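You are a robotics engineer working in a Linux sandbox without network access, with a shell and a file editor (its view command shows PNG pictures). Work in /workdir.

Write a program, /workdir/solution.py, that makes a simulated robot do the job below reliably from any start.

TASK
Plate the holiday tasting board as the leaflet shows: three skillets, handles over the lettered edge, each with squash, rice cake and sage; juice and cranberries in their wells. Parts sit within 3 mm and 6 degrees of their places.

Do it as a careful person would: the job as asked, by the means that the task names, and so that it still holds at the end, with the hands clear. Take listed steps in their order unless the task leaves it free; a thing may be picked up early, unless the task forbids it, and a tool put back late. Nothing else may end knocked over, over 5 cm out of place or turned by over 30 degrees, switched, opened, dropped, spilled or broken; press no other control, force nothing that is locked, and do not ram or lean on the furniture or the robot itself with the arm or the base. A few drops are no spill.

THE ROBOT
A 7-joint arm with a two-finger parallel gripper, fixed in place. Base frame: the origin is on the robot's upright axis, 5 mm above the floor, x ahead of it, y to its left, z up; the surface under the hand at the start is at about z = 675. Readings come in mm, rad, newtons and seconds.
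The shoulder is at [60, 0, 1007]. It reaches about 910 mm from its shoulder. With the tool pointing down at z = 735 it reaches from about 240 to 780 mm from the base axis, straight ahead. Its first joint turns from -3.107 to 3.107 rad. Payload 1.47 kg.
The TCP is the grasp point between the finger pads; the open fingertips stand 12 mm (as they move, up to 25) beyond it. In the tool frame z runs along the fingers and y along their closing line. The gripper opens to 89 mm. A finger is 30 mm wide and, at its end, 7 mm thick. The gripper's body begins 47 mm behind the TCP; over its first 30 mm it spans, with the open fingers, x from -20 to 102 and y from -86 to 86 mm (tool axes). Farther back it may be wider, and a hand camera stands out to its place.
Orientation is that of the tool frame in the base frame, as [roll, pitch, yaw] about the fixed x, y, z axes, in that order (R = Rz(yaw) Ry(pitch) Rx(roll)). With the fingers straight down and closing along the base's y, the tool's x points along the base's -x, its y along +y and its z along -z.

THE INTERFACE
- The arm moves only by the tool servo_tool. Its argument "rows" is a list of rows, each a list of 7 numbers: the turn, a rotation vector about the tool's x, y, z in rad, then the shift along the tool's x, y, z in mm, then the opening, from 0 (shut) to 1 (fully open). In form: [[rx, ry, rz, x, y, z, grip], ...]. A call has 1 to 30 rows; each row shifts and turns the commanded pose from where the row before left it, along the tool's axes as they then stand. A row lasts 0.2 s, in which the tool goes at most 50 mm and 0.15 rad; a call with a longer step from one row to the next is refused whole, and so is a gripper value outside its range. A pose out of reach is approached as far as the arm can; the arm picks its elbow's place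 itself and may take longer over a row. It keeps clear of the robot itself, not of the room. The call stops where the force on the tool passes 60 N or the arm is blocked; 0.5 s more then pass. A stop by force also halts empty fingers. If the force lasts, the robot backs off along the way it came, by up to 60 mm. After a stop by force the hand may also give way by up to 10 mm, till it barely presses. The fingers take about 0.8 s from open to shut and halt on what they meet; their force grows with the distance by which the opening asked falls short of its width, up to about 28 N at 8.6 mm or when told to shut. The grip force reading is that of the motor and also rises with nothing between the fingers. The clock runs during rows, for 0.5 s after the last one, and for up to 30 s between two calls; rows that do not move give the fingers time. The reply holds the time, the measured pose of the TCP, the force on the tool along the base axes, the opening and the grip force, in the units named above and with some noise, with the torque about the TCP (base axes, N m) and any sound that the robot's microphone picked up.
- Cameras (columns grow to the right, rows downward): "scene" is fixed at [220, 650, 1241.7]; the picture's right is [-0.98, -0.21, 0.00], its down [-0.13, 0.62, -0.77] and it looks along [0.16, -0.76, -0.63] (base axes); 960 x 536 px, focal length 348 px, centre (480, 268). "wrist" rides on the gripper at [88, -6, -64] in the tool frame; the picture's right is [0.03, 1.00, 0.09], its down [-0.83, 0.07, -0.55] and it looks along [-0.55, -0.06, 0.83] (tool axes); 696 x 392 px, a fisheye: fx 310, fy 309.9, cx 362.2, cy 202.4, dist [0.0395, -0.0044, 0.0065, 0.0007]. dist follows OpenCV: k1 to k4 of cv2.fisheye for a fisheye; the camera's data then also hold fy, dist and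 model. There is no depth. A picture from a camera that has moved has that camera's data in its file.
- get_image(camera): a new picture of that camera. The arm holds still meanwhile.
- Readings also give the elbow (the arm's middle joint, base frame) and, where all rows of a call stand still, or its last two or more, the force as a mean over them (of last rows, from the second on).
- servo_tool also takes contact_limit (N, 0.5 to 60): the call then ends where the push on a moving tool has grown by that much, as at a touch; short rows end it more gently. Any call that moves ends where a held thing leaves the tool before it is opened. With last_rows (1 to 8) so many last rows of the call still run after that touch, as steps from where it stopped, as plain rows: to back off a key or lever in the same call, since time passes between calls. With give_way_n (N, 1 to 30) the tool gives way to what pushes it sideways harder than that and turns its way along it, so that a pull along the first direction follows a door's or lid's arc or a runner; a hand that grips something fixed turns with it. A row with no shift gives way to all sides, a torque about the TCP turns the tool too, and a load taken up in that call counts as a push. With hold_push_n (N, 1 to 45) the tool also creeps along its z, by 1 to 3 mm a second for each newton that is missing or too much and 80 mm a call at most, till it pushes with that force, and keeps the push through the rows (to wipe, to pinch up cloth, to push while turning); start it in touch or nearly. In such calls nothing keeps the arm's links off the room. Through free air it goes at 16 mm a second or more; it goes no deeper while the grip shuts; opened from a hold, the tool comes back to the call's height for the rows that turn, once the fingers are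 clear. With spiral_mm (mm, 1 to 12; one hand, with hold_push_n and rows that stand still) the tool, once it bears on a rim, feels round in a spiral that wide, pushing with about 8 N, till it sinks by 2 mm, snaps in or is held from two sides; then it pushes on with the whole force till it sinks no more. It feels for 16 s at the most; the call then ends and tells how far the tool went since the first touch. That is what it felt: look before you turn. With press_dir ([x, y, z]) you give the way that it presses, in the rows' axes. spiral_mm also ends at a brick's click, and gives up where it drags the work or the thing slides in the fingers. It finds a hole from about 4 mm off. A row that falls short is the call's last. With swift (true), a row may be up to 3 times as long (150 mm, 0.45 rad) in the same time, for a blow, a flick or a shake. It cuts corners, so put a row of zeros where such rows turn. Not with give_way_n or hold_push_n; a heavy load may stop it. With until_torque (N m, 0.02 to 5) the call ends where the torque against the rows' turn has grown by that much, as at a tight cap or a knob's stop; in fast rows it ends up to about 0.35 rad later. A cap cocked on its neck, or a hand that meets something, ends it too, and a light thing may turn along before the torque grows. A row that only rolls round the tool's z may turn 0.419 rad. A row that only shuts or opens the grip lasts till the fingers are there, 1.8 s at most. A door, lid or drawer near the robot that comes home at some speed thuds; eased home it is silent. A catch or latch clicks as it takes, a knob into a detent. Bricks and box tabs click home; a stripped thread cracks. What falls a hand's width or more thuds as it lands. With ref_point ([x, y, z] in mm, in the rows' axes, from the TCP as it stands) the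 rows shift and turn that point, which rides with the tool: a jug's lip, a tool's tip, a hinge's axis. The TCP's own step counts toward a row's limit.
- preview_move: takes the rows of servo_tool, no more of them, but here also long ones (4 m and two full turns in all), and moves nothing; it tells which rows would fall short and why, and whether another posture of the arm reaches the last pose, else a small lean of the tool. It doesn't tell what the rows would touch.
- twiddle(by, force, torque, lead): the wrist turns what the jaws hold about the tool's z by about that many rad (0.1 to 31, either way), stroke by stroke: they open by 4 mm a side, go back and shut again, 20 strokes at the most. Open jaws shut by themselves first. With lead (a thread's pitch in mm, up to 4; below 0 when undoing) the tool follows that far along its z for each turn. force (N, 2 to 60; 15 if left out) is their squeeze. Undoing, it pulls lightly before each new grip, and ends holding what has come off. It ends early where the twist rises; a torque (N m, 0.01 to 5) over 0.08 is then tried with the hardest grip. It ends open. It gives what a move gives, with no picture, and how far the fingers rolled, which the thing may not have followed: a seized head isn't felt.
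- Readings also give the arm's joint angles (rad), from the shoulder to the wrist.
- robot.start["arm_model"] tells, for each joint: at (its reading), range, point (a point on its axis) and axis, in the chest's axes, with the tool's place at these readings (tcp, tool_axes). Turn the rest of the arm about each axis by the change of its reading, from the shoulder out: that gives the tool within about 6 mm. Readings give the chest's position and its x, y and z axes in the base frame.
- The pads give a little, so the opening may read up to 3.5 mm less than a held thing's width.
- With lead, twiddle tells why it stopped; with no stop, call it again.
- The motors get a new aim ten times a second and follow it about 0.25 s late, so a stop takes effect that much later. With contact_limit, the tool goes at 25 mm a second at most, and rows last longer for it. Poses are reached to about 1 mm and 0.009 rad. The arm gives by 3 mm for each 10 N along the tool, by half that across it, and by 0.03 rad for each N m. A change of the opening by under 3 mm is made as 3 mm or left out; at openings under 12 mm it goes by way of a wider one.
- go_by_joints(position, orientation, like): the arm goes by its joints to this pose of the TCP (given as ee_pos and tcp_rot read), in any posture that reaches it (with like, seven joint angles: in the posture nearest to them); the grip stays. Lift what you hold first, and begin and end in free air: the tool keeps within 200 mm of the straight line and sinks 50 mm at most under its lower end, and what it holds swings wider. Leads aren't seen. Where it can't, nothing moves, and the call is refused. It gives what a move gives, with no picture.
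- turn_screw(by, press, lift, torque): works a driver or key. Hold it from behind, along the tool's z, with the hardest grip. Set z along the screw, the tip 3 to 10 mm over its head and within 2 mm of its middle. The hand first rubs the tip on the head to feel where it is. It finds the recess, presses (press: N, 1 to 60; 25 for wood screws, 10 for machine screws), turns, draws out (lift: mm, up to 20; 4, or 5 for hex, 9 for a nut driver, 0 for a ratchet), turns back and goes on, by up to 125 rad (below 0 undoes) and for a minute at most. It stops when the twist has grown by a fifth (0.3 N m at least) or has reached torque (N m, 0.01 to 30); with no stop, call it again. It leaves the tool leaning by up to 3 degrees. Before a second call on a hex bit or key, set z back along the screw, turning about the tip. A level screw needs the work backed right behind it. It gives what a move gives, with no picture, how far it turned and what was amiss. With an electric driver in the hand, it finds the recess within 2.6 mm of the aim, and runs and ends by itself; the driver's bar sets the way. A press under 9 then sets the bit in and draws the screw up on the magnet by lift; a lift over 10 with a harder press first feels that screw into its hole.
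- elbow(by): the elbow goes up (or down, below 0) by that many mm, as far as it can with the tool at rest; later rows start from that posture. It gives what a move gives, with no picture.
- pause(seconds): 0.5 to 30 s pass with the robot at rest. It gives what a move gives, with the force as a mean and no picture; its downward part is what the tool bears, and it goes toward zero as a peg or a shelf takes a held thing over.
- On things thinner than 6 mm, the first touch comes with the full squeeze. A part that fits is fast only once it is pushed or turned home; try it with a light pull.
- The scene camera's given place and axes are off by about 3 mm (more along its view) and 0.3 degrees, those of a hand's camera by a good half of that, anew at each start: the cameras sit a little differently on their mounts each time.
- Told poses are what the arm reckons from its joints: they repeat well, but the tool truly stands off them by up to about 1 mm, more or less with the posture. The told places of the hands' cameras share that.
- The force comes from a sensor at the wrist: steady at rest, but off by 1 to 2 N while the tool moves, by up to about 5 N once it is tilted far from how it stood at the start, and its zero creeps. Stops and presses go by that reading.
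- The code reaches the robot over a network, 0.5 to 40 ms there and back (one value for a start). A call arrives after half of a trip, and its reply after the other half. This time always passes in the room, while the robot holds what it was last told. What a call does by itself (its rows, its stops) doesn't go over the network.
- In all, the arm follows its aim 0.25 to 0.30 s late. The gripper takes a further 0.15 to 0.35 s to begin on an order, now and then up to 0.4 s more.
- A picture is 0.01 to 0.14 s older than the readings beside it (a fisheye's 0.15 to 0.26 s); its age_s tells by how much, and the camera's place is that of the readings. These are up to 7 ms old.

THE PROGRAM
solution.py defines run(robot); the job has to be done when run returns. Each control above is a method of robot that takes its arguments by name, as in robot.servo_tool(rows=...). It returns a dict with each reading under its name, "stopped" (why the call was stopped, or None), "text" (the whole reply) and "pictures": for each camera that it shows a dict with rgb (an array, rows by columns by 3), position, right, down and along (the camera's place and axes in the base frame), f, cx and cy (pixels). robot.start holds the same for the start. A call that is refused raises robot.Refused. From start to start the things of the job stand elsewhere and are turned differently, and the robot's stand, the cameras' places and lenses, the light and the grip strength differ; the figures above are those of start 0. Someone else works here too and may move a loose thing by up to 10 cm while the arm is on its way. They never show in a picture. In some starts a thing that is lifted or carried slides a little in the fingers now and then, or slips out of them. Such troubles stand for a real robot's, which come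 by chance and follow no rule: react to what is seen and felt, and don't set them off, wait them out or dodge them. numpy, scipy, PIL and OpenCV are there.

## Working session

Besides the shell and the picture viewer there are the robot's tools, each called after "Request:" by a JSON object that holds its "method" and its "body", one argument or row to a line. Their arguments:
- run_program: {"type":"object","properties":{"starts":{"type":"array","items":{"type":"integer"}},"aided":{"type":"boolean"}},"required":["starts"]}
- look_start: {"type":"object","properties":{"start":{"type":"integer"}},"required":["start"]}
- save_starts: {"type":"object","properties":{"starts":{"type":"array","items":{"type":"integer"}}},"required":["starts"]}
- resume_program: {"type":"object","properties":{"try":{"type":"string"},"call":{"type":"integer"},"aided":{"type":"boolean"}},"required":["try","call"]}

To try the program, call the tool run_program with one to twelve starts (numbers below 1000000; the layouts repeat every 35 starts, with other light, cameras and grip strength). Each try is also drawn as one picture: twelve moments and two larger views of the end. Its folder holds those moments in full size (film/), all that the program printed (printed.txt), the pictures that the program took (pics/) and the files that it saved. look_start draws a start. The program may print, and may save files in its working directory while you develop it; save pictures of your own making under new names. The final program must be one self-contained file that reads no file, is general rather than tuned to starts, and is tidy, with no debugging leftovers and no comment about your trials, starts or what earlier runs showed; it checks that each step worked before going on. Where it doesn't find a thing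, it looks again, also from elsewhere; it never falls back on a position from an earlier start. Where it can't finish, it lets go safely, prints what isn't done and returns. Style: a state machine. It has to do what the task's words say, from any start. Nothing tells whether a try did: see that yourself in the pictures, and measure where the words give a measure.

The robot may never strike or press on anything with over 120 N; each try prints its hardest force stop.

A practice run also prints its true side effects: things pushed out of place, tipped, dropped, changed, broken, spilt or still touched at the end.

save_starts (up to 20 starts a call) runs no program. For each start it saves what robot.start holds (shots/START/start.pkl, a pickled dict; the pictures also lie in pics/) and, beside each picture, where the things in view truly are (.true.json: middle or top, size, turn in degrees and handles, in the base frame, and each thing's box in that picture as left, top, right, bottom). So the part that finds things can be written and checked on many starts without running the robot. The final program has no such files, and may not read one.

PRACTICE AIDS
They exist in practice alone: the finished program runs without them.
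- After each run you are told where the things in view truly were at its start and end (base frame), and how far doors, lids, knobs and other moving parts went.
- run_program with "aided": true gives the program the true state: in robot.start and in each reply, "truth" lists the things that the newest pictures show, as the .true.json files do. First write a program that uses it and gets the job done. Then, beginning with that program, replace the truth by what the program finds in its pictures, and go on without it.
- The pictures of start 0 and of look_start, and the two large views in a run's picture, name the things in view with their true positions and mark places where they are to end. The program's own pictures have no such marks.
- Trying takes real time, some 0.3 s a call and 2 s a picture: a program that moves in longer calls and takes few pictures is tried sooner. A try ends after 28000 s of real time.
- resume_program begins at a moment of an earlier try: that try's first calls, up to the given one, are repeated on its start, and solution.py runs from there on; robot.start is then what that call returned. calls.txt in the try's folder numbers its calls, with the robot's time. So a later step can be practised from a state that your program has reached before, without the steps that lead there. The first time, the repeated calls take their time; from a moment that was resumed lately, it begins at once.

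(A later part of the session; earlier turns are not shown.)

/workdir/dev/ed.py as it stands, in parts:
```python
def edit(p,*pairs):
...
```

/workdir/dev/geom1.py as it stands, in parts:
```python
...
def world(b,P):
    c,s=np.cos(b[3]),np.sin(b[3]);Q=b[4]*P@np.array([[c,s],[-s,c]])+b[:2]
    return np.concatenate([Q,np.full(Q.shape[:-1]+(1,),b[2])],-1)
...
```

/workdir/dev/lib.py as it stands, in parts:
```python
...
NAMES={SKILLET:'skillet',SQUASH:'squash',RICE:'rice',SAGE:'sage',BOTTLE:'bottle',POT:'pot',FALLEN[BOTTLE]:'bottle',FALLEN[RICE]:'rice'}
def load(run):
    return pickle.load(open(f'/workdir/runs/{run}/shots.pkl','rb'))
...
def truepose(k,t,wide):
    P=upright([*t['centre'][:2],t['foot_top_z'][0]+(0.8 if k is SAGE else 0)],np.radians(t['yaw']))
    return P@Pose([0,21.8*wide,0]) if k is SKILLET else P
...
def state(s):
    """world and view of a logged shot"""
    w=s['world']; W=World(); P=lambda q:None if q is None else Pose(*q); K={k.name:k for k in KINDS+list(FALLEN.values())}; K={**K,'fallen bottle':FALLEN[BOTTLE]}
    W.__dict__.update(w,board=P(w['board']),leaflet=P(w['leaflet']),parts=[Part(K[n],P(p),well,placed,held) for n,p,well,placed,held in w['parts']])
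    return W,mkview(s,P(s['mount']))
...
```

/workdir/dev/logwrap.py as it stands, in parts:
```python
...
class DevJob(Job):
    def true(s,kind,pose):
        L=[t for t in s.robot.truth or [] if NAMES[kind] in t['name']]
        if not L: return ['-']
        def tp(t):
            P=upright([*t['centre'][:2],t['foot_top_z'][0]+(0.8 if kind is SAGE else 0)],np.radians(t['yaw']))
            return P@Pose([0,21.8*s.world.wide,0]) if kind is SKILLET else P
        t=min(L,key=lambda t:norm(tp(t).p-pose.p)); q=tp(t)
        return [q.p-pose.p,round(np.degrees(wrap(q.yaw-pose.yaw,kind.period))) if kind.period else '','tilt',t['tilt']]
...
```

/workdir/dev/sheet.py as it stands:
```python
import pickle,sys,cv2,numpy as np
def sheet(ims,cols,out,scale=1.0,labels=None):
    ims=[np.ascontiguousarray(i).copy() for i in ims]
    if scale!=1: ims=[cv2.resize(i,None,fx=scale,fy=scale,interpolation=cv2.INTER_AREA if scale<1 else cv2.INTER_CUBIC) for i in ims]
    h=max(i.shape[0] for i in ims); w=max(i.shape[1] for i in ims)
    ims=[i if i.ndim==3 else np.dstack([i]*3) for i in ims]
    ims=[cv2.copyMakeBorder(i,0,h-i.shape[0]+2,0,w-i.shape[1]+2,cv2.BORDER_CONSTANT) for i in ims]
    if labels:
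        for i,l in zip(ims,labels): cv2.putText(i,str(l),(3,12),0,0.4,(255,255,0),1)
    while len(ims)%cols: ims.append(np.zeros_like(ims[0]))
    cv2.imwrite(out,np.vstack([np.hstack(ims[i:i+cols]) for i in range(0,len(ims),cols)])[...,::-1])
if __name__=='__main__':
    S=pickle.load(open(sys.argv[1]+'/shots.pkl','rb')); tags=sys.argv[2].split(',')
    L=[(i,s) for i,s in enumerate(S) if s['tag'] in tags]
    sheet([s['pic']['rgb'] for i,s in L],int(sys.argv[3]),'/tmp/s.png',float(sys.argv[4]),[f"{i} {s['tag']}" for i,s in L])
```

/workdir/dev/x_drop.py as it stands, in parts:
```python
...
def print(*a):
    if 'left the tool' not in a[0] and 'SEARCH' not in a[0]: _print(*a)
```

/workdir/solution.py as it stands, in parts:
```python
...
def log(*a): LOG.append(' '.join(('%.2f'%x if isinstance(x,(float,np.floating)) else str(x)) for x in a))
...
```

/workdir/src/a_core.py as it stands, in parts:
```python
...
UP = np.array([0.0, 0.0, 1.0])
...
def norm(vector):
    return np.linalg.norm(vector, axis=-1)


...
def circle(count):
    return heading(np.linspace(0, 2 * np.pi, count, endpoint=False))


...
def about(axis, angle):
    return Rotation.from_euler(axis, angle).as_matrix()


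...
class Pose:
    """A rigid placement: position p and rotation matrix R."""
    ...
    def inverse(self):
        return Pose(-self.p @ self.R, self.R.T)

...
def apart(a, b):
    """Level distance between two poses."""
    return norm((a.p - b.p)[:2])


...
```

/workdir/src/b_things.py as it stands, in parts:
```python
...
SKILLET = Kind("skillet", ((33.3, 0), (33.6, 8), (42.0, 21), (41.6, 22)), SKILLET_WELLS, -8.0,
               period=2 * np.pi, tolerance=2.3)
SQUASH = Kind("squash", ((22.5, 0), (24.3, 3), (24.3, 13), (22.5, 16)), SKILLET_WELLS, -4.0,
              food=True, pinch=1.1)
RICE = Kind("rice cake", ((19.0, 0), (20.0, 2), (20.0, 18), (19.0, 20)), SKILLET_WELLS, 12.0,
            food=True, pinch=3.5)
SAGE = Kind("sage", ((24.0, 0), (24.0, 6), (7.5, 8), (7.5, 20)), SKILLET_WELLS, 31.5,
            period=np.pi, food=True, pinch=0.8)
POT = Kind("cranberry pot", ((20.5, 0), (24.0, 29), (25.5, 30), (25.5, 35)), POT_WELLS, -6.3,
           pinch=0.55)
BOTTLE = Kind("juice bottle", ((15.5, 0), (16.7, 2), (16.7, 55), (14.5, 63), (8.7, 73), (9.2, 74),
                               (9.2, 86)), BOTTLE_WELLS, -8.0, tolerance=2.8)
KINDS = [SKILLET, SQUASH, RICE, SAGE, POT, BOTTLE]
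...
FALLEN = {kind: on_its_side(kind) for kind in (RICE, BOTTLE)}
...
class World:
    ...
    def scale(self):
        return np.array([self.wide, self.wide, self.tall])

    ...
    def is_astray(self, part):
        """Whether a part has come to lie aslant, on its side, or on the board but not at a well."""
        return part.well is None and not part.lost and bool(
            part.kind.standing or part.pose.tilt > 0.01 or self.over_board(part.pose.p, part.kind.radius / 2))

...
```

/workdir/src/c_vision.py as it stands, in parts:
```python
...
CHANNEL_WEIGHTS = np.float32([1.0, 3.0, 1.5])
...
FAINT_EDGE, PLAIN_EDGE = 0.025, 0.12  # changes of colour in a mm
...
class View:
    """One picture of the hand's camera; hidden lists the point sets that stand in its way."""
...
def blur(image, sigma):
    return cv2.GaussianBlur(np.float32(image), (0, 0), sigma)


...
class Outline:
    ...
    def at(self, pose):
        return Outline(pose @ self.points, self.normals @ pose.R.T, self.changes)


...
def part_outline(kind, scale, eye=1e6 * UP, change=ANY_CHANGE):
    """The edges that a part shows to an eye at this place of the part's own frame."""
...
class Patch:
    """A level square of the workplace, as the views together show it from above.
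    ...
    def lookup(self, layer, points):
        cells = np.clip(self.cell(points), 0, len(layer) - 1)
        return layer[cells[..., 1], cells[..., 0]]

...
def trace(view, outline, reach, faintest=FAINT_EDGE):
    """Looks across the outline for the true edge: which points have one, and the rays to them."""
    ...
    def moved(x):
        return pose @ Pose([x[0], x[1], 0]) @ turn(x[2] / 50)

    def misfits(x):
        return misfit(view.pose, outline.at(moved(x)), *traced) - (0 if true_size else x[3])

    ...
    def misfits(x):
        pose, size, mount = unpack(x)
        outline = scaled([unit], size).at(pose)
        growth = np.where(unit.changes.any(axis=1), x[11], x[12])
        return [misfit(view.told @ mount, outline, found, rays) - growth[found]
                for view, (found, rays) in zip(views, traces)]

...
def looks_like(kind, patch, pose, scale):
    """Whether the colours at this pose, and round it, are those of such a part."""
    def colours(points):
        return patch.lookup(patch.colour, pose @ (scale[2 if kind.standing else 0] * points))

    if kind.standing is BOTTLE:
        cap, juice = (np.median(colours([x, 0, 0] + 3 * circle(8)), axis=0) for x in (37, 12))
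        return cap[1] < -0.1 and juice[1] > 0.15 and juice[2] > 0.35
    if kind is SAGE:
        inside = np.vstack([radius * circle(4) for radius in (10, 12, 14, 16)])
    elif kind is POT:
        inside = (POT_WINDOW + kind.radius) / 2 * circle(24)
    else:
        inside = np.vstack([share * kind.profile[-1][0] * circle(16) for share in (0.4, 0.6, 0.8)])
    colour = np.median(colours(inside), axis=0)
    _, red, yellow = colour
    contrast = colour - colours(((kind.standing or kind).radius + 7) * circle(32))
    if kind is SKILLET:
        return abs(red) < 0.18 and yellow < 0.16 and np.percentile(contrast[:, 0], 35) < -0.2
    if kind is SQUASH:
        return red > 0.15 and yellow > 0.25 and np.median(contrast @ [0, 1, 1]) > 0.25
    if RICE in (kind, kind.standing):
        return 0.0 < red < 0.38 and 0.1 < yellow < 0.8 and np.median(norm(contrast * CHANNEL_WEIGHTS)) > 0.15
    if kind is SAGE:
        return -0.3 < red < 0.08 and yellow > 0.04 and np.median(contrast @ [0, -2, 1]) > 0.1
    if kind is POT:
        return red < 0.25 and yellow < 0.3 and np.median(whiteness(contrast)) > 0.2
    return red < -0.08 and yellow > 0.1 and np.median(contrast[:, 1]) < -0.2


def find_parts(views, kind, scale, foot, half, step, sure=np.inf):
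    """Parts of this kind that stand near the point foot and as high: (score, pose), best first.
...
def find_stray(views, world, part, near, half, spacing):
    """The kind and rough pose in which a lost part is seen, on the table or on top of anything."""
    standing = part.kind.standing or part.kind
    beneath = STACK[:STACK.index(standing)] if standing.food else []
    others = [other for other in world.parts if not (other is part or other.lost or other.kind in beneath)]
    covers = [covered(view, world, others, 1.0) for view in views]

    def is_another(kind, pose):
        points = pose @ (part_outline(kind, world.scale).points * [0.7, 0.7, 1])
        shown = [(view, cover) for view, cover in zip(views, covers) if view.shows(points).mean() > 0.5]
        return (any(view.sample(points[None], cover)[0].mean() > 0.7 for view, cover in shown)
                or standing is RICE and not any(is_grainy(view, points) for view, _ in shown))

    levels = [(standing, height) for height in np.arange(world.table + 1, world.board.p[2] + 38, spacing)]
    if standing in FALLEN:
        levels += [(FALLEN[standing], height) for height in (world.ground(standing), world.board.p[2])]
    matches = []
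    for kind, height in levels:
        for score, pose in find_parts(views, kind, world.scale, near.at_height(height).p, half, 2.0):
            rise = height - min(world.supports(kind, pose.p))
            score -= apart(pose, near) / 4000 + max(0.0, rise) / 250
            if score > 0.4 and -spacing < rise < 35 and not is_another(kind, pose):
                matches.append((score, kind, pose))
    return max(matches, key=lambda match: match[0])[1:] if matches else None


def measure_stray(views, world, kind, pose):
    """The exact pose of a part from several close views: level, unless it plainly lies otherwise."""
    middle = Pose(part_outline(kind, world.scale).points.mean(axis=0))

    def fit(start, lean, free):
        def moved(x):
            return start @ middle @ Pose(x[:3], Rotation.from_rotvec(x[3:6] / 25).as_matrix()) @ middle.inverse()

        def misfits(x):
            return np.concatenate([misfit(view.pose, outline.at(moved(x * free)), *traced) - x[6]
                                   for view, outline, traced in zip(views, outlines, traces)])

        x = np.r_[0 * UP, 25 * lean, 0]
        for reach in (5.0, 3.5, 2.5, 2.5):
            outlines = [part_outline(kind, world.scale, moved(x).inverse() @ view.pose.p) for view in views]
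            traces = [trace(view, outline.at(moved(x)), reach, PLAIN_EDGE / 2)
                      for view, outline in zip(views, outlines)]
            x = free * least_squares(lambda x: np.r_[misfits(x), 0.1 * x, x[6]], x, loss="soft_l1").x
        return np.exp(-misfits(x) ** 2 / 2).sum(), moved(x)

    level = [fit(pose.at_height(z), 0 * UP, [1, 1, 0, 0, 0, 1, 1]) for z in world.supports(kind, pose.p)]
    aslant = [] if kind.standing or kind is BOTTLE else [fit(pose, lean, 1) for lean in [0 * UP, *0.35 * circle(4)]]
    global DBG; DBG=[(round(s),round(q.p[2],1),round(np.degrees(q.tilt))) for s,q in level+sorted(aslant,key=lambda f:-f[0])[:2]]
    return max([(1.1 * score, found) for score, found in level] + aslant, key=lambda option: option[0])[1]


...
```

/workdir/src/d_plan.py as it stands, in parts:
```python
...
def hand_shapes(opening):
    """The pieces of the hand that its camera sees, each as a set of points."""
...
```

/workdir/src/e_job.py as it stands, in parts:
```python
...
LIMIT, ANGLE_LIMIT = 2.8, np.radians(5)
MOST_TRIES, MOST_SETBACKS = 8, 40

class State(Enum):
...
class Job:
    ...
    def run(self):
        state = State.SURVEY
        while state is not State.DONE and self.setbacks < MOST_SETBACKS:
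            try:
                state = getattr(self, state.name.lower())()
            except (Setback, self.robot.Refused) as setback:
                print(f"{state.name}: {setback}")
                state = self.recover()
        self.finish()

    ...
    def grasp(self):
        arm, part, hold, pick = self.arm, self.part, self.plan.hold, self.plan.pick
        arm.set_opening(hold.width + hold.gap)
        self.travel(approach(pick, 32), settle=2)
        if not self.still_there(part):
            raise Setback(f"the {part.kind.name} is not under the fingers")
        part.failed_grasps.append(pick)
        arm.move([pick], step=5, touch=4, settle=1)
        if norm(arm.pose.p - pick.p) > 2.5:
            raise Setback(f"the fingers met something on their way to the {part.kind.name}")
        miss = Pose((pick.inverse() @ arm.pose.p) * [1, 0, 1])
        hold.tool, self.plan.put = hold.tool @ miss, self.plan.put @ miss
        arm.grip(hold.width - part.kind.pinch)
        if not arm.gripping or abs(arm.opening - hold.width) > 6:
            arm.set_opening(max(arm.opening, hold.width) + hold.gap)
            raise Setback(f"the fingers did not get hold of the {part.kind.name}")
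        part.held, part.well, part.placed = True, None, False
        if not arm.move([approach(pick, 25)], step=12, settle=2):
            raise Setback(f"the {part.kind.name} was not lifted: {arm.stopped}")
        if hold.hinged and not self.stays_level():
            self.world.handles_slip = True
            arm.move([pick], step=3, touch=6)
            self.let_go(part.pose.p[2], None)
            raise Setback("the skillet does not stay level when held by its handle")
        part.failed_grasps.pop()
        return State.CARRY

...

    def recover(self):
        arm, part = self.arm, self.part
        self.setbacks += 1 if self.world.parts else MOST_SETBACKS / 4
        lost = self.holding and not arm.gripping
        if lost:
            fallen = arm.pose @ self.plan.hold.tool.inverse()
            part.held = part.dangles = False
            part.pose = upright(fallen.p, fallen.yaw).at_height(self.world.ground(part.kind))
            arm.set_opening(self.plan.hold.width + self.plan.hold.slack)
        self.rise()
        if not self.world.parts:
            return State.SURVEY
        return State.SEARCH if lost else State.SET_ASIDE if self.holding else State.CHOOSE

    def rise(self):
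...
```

View /tmp/s.png

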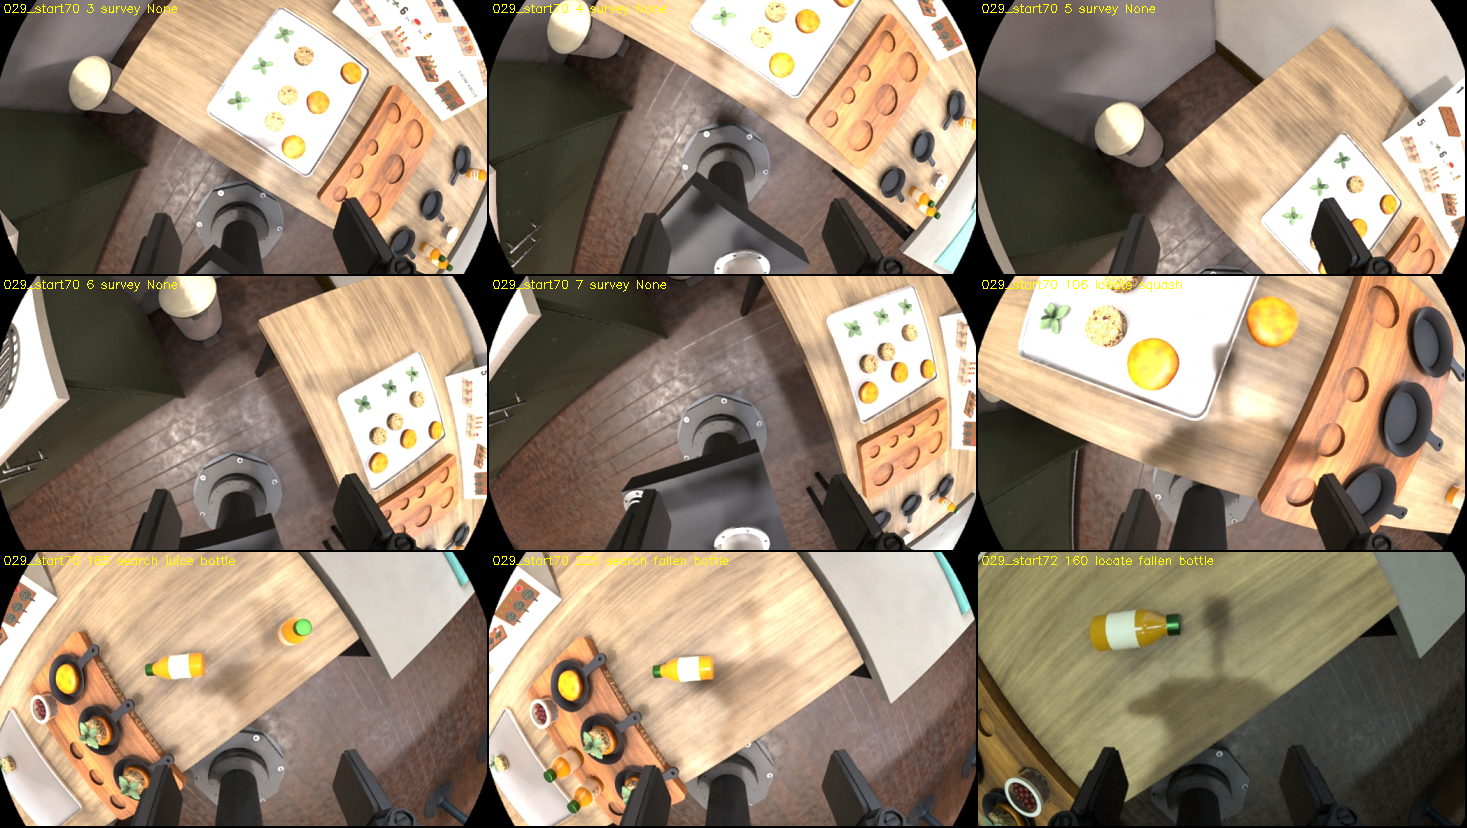

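Request:
{"method": "save_starts", "body": {
  "starts": [105,106,107,108,109,110,111,112,113,114,115,116,117,118,119,120,121,122,123,124]
}}

```text
shots/105: start.pkl, pics/000_scene.true.json, pics/000_wrist.true.json
shots/106: start.pkl, pics/000_scene.true.json, pics/000_wrist.true.json
shots/107: start.pkl, pics/000_scene.true.json, pics/000_wrist.true.json
shots/108: start.pkl, pics/000_scene.true.json, pics/000_wrist.true.json
shots/109: start.pkl, pics/000_scene.true.json, pics/000_wrist.true.json
shots/110: start.pkl, pics/000_scene.true.json, pics/000_wrist.true.json
shots/111: start.pkl, pics/000_scene.true.json, pics/000_wrist.true.json
shots/112: start.pkl, pics/000_scene.true.json, pics/000_wrist.true.json
shots/113: start.pkl, pics/000_scene.true.json, pics/000_wrist.true.json
shots/114: start.pkl, pics/000_scene.true.json, pics/000_wrist.true.json
shots/115: start.pkl, pics/000_scene.true.json, pics/000_wrist.true.json
shots/116: start.pkl, pics/000_scene.true.json, pics/000_wrist.true.json
shots/117: start.pkl, pics/000_scene.true.json, pics/000_wrist.true.json
shots/118: start.pkl, pics/000_scene.true.json, pics/000_wrist.true.json
shots/119: start.pkl, pics/000_scene.true.json, pics/000_wrist.true.json
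shots/120: start.pkl, pics/000_scene.true.json, pics/000_wrist.true.json
shots/121: start.pkl, pics/000_scene.true.json, pics/000_wrist.true.json
shots/122: start.pkl, pics/000_scene.true.json, pics/000_wrist.true.json
shots/123: start.pkl, pics/000_scene.true.json, pics/000_wrist.true.json
shots/124: start.pkl, pics/000_scene.true.json, pics/000_wrist.true.json
```

Request:
{"method": "save_starts", "body": {
  "starts": [125,126,127,128,129,140,141,142,143,144,145,146,147,148,149,150,151,152,153,154]
}}

```text
shots/125: start.pkl, pics/000_scene.true.json, pics/000_wrist.true.json
shots/126: start.pkl, pics/000_scene.true.json, pics/000_wrist.true.json
shots/127: start.pkl, pics/000_scene.true.json, pics/000_wrist.true.json
shots/128: start.pkl, pics/000_scene.true.json, pics/000_wrist.true.json
shots/129: start.pkl, pics/000_scene.true.json, pics/000_wrist.true.json
shots/140: start.pkl, pics/000_scene.true.json, pics/000_wrist.true.json
shots/141: start.pkl, pics/000_scene.true.json, pics/000_wrist.true.json
shots/142: start.pkl, pics/000_scene.true.json, pics/000_wrist.true.json
shots/143: start.pkl, pics/000_scene.true.json, pics/000_wrist.true.json
shots/144: start.pkl, pics/000_scene.true.json, pics/000_wrist.true.json
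shots/145: start.pkl, pics/000_scene.true.json, pics/000_wrist.true.json
shots/146: start.pkl, pics/000_scene.true.json, pics/000_wrist.true.json
shots/147: start.pkl, pics/000_scene.true.json, pics/000_wrist.true.json
shots/148: start.pkl, pics/000_scene.true.json, pics/000_wrist.true.json
shots/149: start.pkl, pics/000_scene.true.json, pics/000_wrist.true.json
shots/150: start.pkl, pics/000_scene.true.json, pics/000_wrist.true.json
shots/151: start.pkl, pics/000_scene.true.json, pics/000_wrist.true.json
shots/152: start.pkl, pics/000_scene.true.json, pics/000_wrist.true.json
shots/153: start.pkl, pics/000_scene.true.json, pics/000_wrist.true.json
shots/154: start.pkl, pics/000_scene.true.json, pics/000_wrist.true.json
```

Request:
{"method": "save_starts", "body": {
  "starts": [155,156,157,158,159,160,161,162,163,164,175,176,177,178,179,180,181,182,183,184]
}}

```text
shots/155: start.pkl, pics/000_scene.true.json, pics/000_wrist.true.json
shots/156: start.pkl, pics/000_scene.true.json, pics/000_wrist.true.json
shots/157: start.pkl, pics/000_scene.true.json, pics/000_wrist.true.json
shots/158: start.pkl, pics/000_scene.true.json, pics/000_wrist.true.json
shots/159: start.pkl, pics/000_scene.true.json, pics/000_wrist.true.json
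shots/160: start.pkl, pics/000_scene.true.json, pics/000_wrist.true.json
shots/161: start.pkl, pics/000_scene.true.json, pics/000_wrist.true.json
shots/162: start.pkl, pics/000_scene.true.json, pics/000_wrist.true.json
shots/163: start.pkl, pics/000_scene.true.json, pics/000_wrist.true.json
shots/164: start.pkl, pics/000_scene.true.json, pics/000_wrist.true.json
shots/175: start.pkl, pics/000_scene.true.json, pics/000_wrist.true.json
shots/176: start.pkl, pics/000_scene.true.json, pics/000_wrist.true.json
shots/177: start.pkl, pics/000_scene.true.json, pics/000_wrist.true.json
shots/178: start.pkl, pics/000_scene.true.json, pics/000_wrist.true.json
shots/179: start.pkl, pics/000_scene.true.json, pics/000_wrist.true.json
shots/180: start.pkl, pics/000_scene.true.json, pics/000_wrist.true.json
shots/181: start.pkl, pics/000_scene.true.json, pics/000_wrist.true.json
shots/182: start.pkl, pics/000_scene.true.json, pics/000_wrist.true.json
shots/183: start.pkl, pics/000_scene.true.json, pics/000_wrist.true.json
shots/184: start.pkl, pics/000_scene.true.json, pics/000_wrist.true.json
```

Request:
{"method": "save_starts", "body": {
  "starts": [185,186,187,188,189,190,191,192,193,194,195,196,197,198,199,70,71,76,77,78]
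}}

```text
shots/185: start.pkl, pics/000_scene.true.json, pics/000_wrist.true.json
shots/186: start.pkl, pics/000_scene.true.json, pics/000_wrist.true.json
shots/187: start.pkl, pics/000_scene.true.json, pics/000_wrist.true.json
shots/188: start.pkl, pics/000_scene.true.json, pics/000_wrist.true.json
shots/189: start.pkl, pics/000_scene.true.json, pics/000_wrist.true.json
shots/190: start.pkl, pics/000_scene.true.json, pics/000_wrist.true.json
shots/191: start.pkl, pics/000_scene.true.json, pics/000_wrist.true.json
shots/192: start.pkl, pics/000_scene.true.json, pics/000_wrist.true.json
shots/193: start.pkl, pics/000_scene.true.json, pics/000_wrist.true.json
shots/194: start.pkl, pics/000_scene.true.json, pics/000_wrist.true.json
shots/195: start.pkl, pics/000_scene.true.json, pics/000_wrist.true.json
shots/196: start.pkl, pics/000_scene.true.json, pics/000_wrist.true.json
shots/197: start.pkl, pics/000_scene.true.json, pics/000_wrist.true.json
shots/198: start.pkl, pics/000_scene.true.json, pics/000_wrist.true.json
shots/199: start.pkl, pics/000_scene.true.json, pics/000_wrist.true.json
shots/70: start.pkl, pics/000_scene.true.json, pics/000_wrist.true.json
shots/71: start.pkl, pics/000_scene.true.json, pics/000_wrist.true.json
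shots/76: start.pkl, pics/000_scene.true.json, pics/000_wrist.true.json
shots/77: start.pkl, pics/000_scene.true.json, pics/000_wrist.true.json
shots/78: start.pkl, pics/000_scene.true.json, pics/000_wrist.true.json
```

```bash
cd /workdir/dev; cat > t32.py <<'E'
from lib import *
import os
rows=[]
for d in glob.glob('/workdir/shots/*'):
    s=pickle.load(open(d+'/start.pkl','rb')); im=s['pictures']['wrist']['rgb']; c=im[40:300,120:580].astype(float)
    g=cv2.cvtColor(im,cv2.COLOR_RGB2GRAY).astype(np.float32)[40:300,120:580]
    m=np.median(c.reshape(-1,3),0); a=np.abs(g-blur(g,1.0)); b=np.abs(blur(g,2)-blur(g,4))
    rows.append((int(os.path.basename(d)),(c[...,0]>250).mean()*100,m.mean(),np.log(m[0]/m[1]),np.log(m[1]/m[2]),np.median(a)/m.mean()*100,np.percentile(a,99)/np.percentile(b,99)))
A=np.array(rows); pick=[]
for j,n in enumerate(['clip','light','red','yellow','noise','sharp'],1):
    o=A[np.argsort(A[:,j])]; print(n,[(int(r[0]),round(float(r[j]),2)) for r in [*o[:4],o[len(o)//2],*o[-6:]]]); pick+=[int(o[0,0]),int(o[-1,0])]
pick[0]=int(A[np.argsort(A[:,1])][-2,0])
sheet([pickle.load(open(f'/workdir/shots/{p}/start.pkl','rb'))['pictures']['wrist']['rgb'] for p in pick],4,'/tmp/s.png',0.55,[str(p) for p in pick])
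E
python t32.py
```

```text
clip [(3, 0.0), (194, 0.0), (158, 0.0), (181, 0.0), (22, 0.0), (15, 2.34), (5, 2.68), (71, 6.05), (122, 8.86), (2, 9.26), (70, 19.8)]
light [(105, 59.67), (183, 64.33), (108, 65.0), (150, 65.67), (9, 103.67), (144, 146.67), (122, 149.33), (126, 149.33), (15, 152.33), (2, 155.33), (70, 156.33)]
red [(187, 0.02), (120, 0.06), (15, 0.08), (128, 0.09), (155, 0.24), (161, 0.37), (143, 0.37), (176, 0.38), (107, 0.41), (194, 0.41), (184, 0.43)]
yellow [(198, 0.04), (184, 0.09), (192, 0.11), (159, 0.14), (148, 0.31), (3, 0.5), (175, 0.53), (187, 0.55), (7, 0.55), (156, 0.56), (150, 0.56)]
noise [(10, 0.52), (115, 0.66), (24, 0.67), (70, 0.69), (123, 1.07), (12, 1.52), (11, 1.53), (185, 1.6), (107, 1.68), (194, 1.69), (157, 1.72)]
sharp [(156, 0.46), (129, 0.46), (154, 0.47), (118, 0.48), (121, 0.73), (12, 1.07), (143, 1.09), (185, 1.11), (22, 1.13), (112, 1.14), (186, 1.2)]
```

View /tmp/s.png

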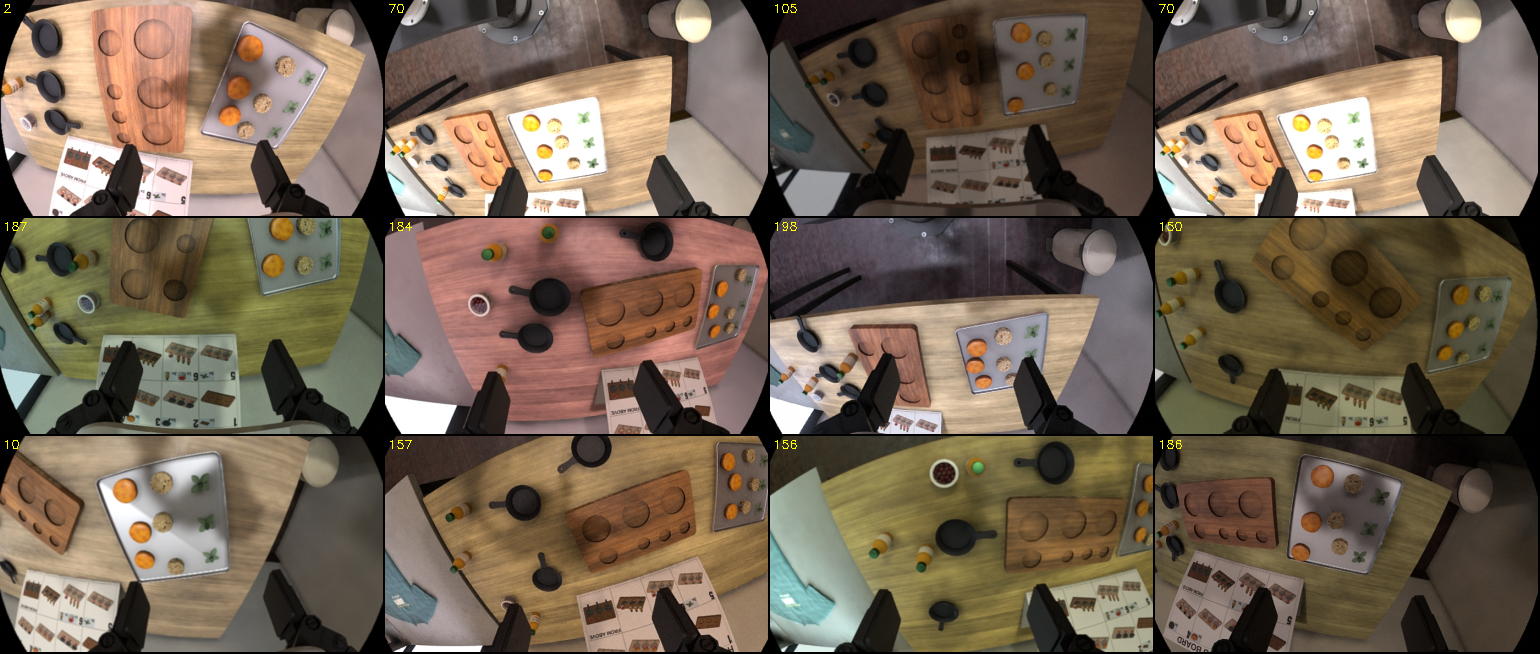

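```bash
cd /workdir/dev; cat > t33.py <<'E'
from lib import *
import os,json
def feats(kind,views,pose,scale):
    face=part_outline(kind,scale).points[:,2].mean(); patch=Patch(views,pose.p+face*UP,70,2.0)
    col=lambda pts:patch.lookup(patch.colour,pose@(scale[0]*pts))
    if not patch.lookup(patch.seen,pose@(scale[0]*(kind.radius+7)*circle(16))).all(): return None
    inside=np.vstack([r*circle(4) for r in (10,12,14,16)]) if kind is SAGE else np.vstack([s*kind.profile[-1][0]*circle(16) for s in (.4,.6,.8)])
    c=np.median(col(inside),0); con=c-col((kind.radius+7)*circle(32))
    k={SKILLET:np.percentile(con[:,0],35),SQUASH:np.median(con@[0,1,1]),RICE:np.median(norm(con*CHANNEL_WEIGHTS)),SAGE:np.median(con@[0,-2,1]),BOTTLE:np.median(con[:,1])}[kind]
    return c[1],c[2],k,looks_like(kind,patch,pose,scale)
R={k:[] for k in KINDS if k is not POT}
for d in glob.glob('/workdir/shots/*'):
    n=int(os.path.basename(d)); s=pickle.load(open(d+'/start.pkl','rb')); T=json.load(open(d+'/pics/000_scene.true.json')); T=T if isinstance(T,list) else T['things']
    tool=Pose(s['ee_pos'],about('xyz',s['tcp_rot'])); v=View(s['pictures']['wrist'],Pose(),[tool@h for h in hand_shapes(89.)])
    b=[t for t in T if 'board' in t['name']][0]; wide=max(b['size'][:2])/320; tall=[t for t in T if 'bottle' in t['name']][0]['size'][2]/86; sc=np.array([wide,wide,tall])
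    for k in R:
        for t in T:
            if NAMES[k] in t['name']:
                q=truepose(k,t,wide)
                if apart(q,v.pose)<0.9*(v.pose.p[2]-q.p[2]-k.height):
                    f=feats(k,[v],q,sc)
                    if f: R[k].append((n,*f))
for k in R:
    A=np.array(R[k],float); print(k.name,len(A),'red',np.percentile(A[:,1],[0,2,98,100]),'yel',np.percentile(A[:,2],[0,2,98,100]),'con',np.percentile(A[:,3],[0,2,98,100])); print('   fails',[(int(a[0]),*a[1:4].round(2).tolist()) for a in A if not a[4]])
E
python t33.py
```

```text
skillet 70 red [-0.16 -0.07  0.13  0.14] yel [-0.06 -0.05  0.09  0.09] con [-1.27 -1.24 -0.6  -0.55]
   fails []
squash 144 red [0.07 0.28 0.62 0.65] yel [0.45 0.46 2.4  2.53] con [0.73 0.79 2.66 2.79]
   fails [(70, 0.07, 1.2, 1.27)]
rice cake 118 red [0.01 0.07 0.29 0.32] yel [0.16 0.2  0.61 0.65] con [0.46 0.51 0.9  1.13]
   fails []
sage 83 red [-0.17 -0.16 -0.02  0.01] yel [0.15 0.16 0.4  0.43] con [0.18 0.22 0.68 0.71]
   fails []
juice bottle 23 red [-0.61 -0.6  -0.33 -0.31] yel [0.35 0.38 0.74 0.79] con [-0.82 -0.8  -0.52 -0.49]
   fails []
```

```bash
cd /workdir/dev; python - <<'E'
from lib import *
for run,i,n in (('029_start70',185,2),('029_start70',225,2),('029_start72',160,3),('029_start72',158,2),('029_start59',97,3),('026_start50',130,2),('026_start49',104,2)):
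    S=load(run); W,_=state(S[i]); V=[state(x)[1] for x in S[i:i+n]]; k=FALLEN[BOTTLE]
    t=[t for t in S[i+1]['truth'] if 'bottle' in t['name'] and t['tilt']>60][0]; foot=np.array([*t['centre'][:2],W.table])
    f=find_parts(V,k,W.scale,foot,110,2.0,sure=0.0); f=[x for x in f if apart(x[1],Pose(foot))<15]
    if not f: print(run,i,'no edge match'); continue
    sc,q=f[0]; patch=Patch(V,foot+16*UP,110,2.0)
    print(run,i,round(sc,2),q.p-foot,looks_like(k,patch,q,W.scale),[np.median(patch.lookup(patch.colour,q@(W.tall*([x,0,0]+3*circle(8)))),0)[1:].round(2).astype(float).round(2).tolist() for x in(-34,-10,12,18,37)])
E
```

```text
029_start70 185 0.74 [0. 0. 0.] False [[0.07, 1.12], [0.0, -0.0], [0.08, 1.09], [0.14, 1.43], [-0.44, 0.82]]
029_start70 225 0.75 [-2.  0.  0.] False [[0.02, 0.72], [-0.0, -0.0], [0.15, 1.28], [0.23, 1.37], [-0.49, 0.83]]
029_start72 160 0.66 [0. 2. 0.] False [[0.2, 1.28], [-0.09, 0.1], [0.12, 0.76], [0.19, 1.24], [-0.4, 0.77]]
029_start72 158 0.69 [-2.  0.  0.] False [[0.13, 0.83], [-0.09, 0.09], [0.12, 0.8], [0.2, 1.68], [-0.45, 0.7]]
029_start59 97 0.61 [0. 0. 0.] True [[0.32, 1.24], [0.04, 0.22], [0.31, 1.2], [0.34, 1.3], [-0.38, 0.8]]
026_start50 130 0.55 [2. 0. 0.] True [[0.29, 0.46], [0.09, 0.04], [0.31, 0.49], [0.4, 0.89], [-0.2, 0.55]]
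026_start49 104 0.72 [-2. -2.  0.] True [[0.33, 1.29], [0.04, 0.17], [0.27, 1.26], [0.34, 1.83], [-0.35, 0.87]]
```

```bash
cd /workdir/dev; python - <<'E'
from ed import edit
edit('src/c_vision.py',
("for x in (37, 12))","for x in (37, 17))"),
("return cap[1] < -0.1 and juice[1] > 0.15 and juice[2] > 0.35","return cap[1] < -0.1 and juice[1] > cap[1] + 0.3 and juice[2] > 0.35"),
("return abs(red) < 0.18 and yellow < 0.16","return abs(red) < 0.21 and yellow < 0.16"),
("return red > 0.15 and yellow > 0.25 and np.median(contrast @ [0, 1, 1]) > 0.25","return red > -0.03 and red + 0.4 * yellow > 0.25 and np.median(contrast @ [0, 1, 1]) > 0.25"),
("return 0.0 < red < 0.38 and","return -0.04 < red < 0.38 and"),
("            if score > 0.4 and -spacing < rise < 35 and not is_another(kind, pose):","            if score > 0.4 and -spacing < rise < (8 if kind.standing else 35) and not is_another(kind, pose):"),
(("        x = np.r_[0 * UP, 25 * lean, 0]\n","    level = [fit("),'''        x = np.r_[0 * UP, 25 * lean, 0]
        for softness in (2.0, 1.0, 0.7):
            outlines = [part_outline(kind, world.scale, moved(x).inverse() @ view.pose.p) for view in views]
            traces = [trace(view, outline.at(moved(x)), 5.0, PLAIN_EDGE / 2)
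                      for view, outline in zip(views, outlines)]
            x = free * least_squares(lambda x: np.r_[misfits(x), 0.1 * x, x[6]], x,
                                     loss="soft_l1", f_scale=softness).x
        return np.exp(-misfits(x) ** 2 / 2).sum(), moved(x)

'''))
edit('src/e_job.py',
("MOST_TRIES, MOST_SETBACKS = 8, 40","MOST_TRIES, MOST_SETBACKS = 10, 40"),
("        if norm(arm.pose.p - pick.p) > 2.5:\n","        if norm(arm.pose.p - pick.p) > (5.0 if self.world.is_astray(part) else 2.5):\n"),
("        return State.SEARCH if lost else State.SET_ASIDE if self.holding else State.CHOOSE\n",
"""        if lost or self.holding:
            return State.SEARCH if lost else State.SET_ASIDE
        return State.LOCATE if failed is State.GRASP and self.world.is_astray(part) else State.CHOOSE
"""),
("state = self.recover()","state = self.recover(state)"),("def recover(self):","def recover(self, failed):"))
E
(python t30.py 026 > /tmp/a.txt 2>&1 &); python t30.py 029 2>&1 | sed 's/np.float64//g'; cat /tmp/a.txt; head -20 t16.py
```

```text
029_start55 23 locate skillet [-0.63 -0.12  1.28] 23 24  [(122, (693.4), 0), (266, (704.3), 24), (257, (703.0), 23)] 0.7s
029_start55 60 locate squash [ 2.44 -0.68  9.23] 23 0 BAD [(180, (696.8), 0), (178, (693.4), 0), (156, (706.8), 21), (154, (706.7), 20)] 0.5s
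029_start55 93 locate rice cake [ 0.83 -0.1   0.49] 14 16  [(123, (696.8), 0), (118, (693.4), 0), (137, (701.9), 16), (122, (695.0), 1)] 0.8s
029_start55 106 locate rice cake NONE [  36.93 -143.23   16.53] 90
029_start70 106 locate squash [ 2.41 -0.44  3.58] 0 0 BAD [(179, (674.3), 0), (177, (677.6), 0), (165, (679.4), 5), (164, (679.6), 8)] 0.7s
029_start70 117 search squash NONE [ 459.    153.   -332.16] 0
029_start70 139 locate squash [ 2.21 -1.02 -2.79] 0 0 BAD [(178, (674.3), 0), (179, (677.6), 0), (177, (675.5), 1), (153, (675.9), 11)] 0.8s
029_start70 146 locate squash [196.37  13.64 -16.1 ] 0 0 BAD [(178, (708.9), 0), (153, (723.4), 5), (149, (721.7), 6)] 0.7s
029_start70 187 locate juice bottle NONE [ 39.57 156.15 -50.12] 91
029_start70 227 locate juice bottle NONE [  95.07 -227.89  -57.12] 91
029_start72 62 locate squash [1.34 1.97 9.3 ] 10 0 BAD [(180, (704.2), 0), (180, (701.0), 0), (166, (710.6), 7), (165, (710.8), 12)] 0.6s
029_start72 73 locate rice cake [0.9  1.27 4.37] 0 0 BAD [(178, (704.2), 0), (179, (701.0), 0), (169, (705.1), 4), (160, (705.6), 14)] 0.8s
029_start72 96 locate rice cake [1.28 0.66 4.37] 0 0 BAD [(177, (704.2), 0), (179, (701.0), 0), (175, (703.9), 1), (160, (704.8), 15)] 0.9s
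029_start74 51 locate squash [ -34.31 -255.7    28.24] 4 10 BAD [(99, (736.7), 0), (96, (733.4), 0), (118, (739.1), 10), (87, (748.7), 8)] 0.7s
029_start74 64 search squash [ -24.67 -315.05    5.79] 18 0 BAD  0.3s
029_start74 66 locate squash [1.7  0.95 6.43] 18 0 BAD [(160, (754.8), 0), (153, (762.8), 18), (153, (762.5), 17)] 0.6s
029_start74 73 search squash [ -3.65  18.92 -22.21] 0 0 BAD  0.3s
029_start74 75 locate squash [-13.68  96.88 -33.21] 0 0 BAD [(180, (766.4), 0), (180, (773.4), 0), (149, (773.6), 7)] 0.7s
029_start74 136 locate juice bottle NONE [ 94.26 -95.71 -55.18] 91
029_start75 69 locate squash [ 1.37 -0.7   3.95] 0 0 BAD [(178, (801.9), 0), (180, (798.2), 0), (163, (805.2), 6), (160, (805.1), 7)] 0.7s
029_start75 80 locate rice cake [ 13.6  217.38 -30.78] 18 0 BAD [(158, (835.7), 0), (161, (850.2), 1), (130, (850.4), 10)] 0.8s
029_start75 100 locate fallen rice cake [-0.5  -6.22  0.71] 90 0 BAD [(42, (801.9), 0), (46, (798.2), 0)] 0.5s
026_start50 89 search sage NONE [11.04 14.34 19.11] 71
026_start51 38 search skillet [ 33.76 -25.03  -1.1 ] 0 0 BAD  0.5s
026_start55 50 search squash [ 0.52 -1.31 13.35] 17 0 BAD  0.4s
from lib import *
import os
for run,W,V,T in sweeps(slice(int(sys.argv[1]),None,2)):
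    t0=time.time(); W.leaflet,W.leaflet_width=find_leaflet(V,W); t1=time.time()
    J=Job.__new__(Job); J.world=W; J.list_parts(V)
    bad=[(p.kind.name,p.pose.p) for p in W.parts if p.kind is not POT and min(apart(p.pose,truepose(p.kind,t,W.wide)) for t in T if NAMES[p.kind] in t['name'])>7]
    print(run[9:],'%d %d %d° %d'%(*W.leaflet.p[:2],np.degrees(W.leaflet.yaw),W.leaflet_width),'%.1fs'%(t1-t0),len(W.parts),bad,end='; ',flush=True)
    P=lambda q:(q.p,q.R); os.makedirs('/tmp/worlds',exist_ok=True)
    pickle.dump(dict(table=W.table,board=P(W.board),leaflet=P(W.leaflet),leaflet_width=W.leaflet_width,wide=W.wide,tall=W.tall,parts=[(q.kind.name,P(q.pose)) for q in W.parts]),open(f'/tmp/worlds/{run[9:]}.pkl','wb'))
```

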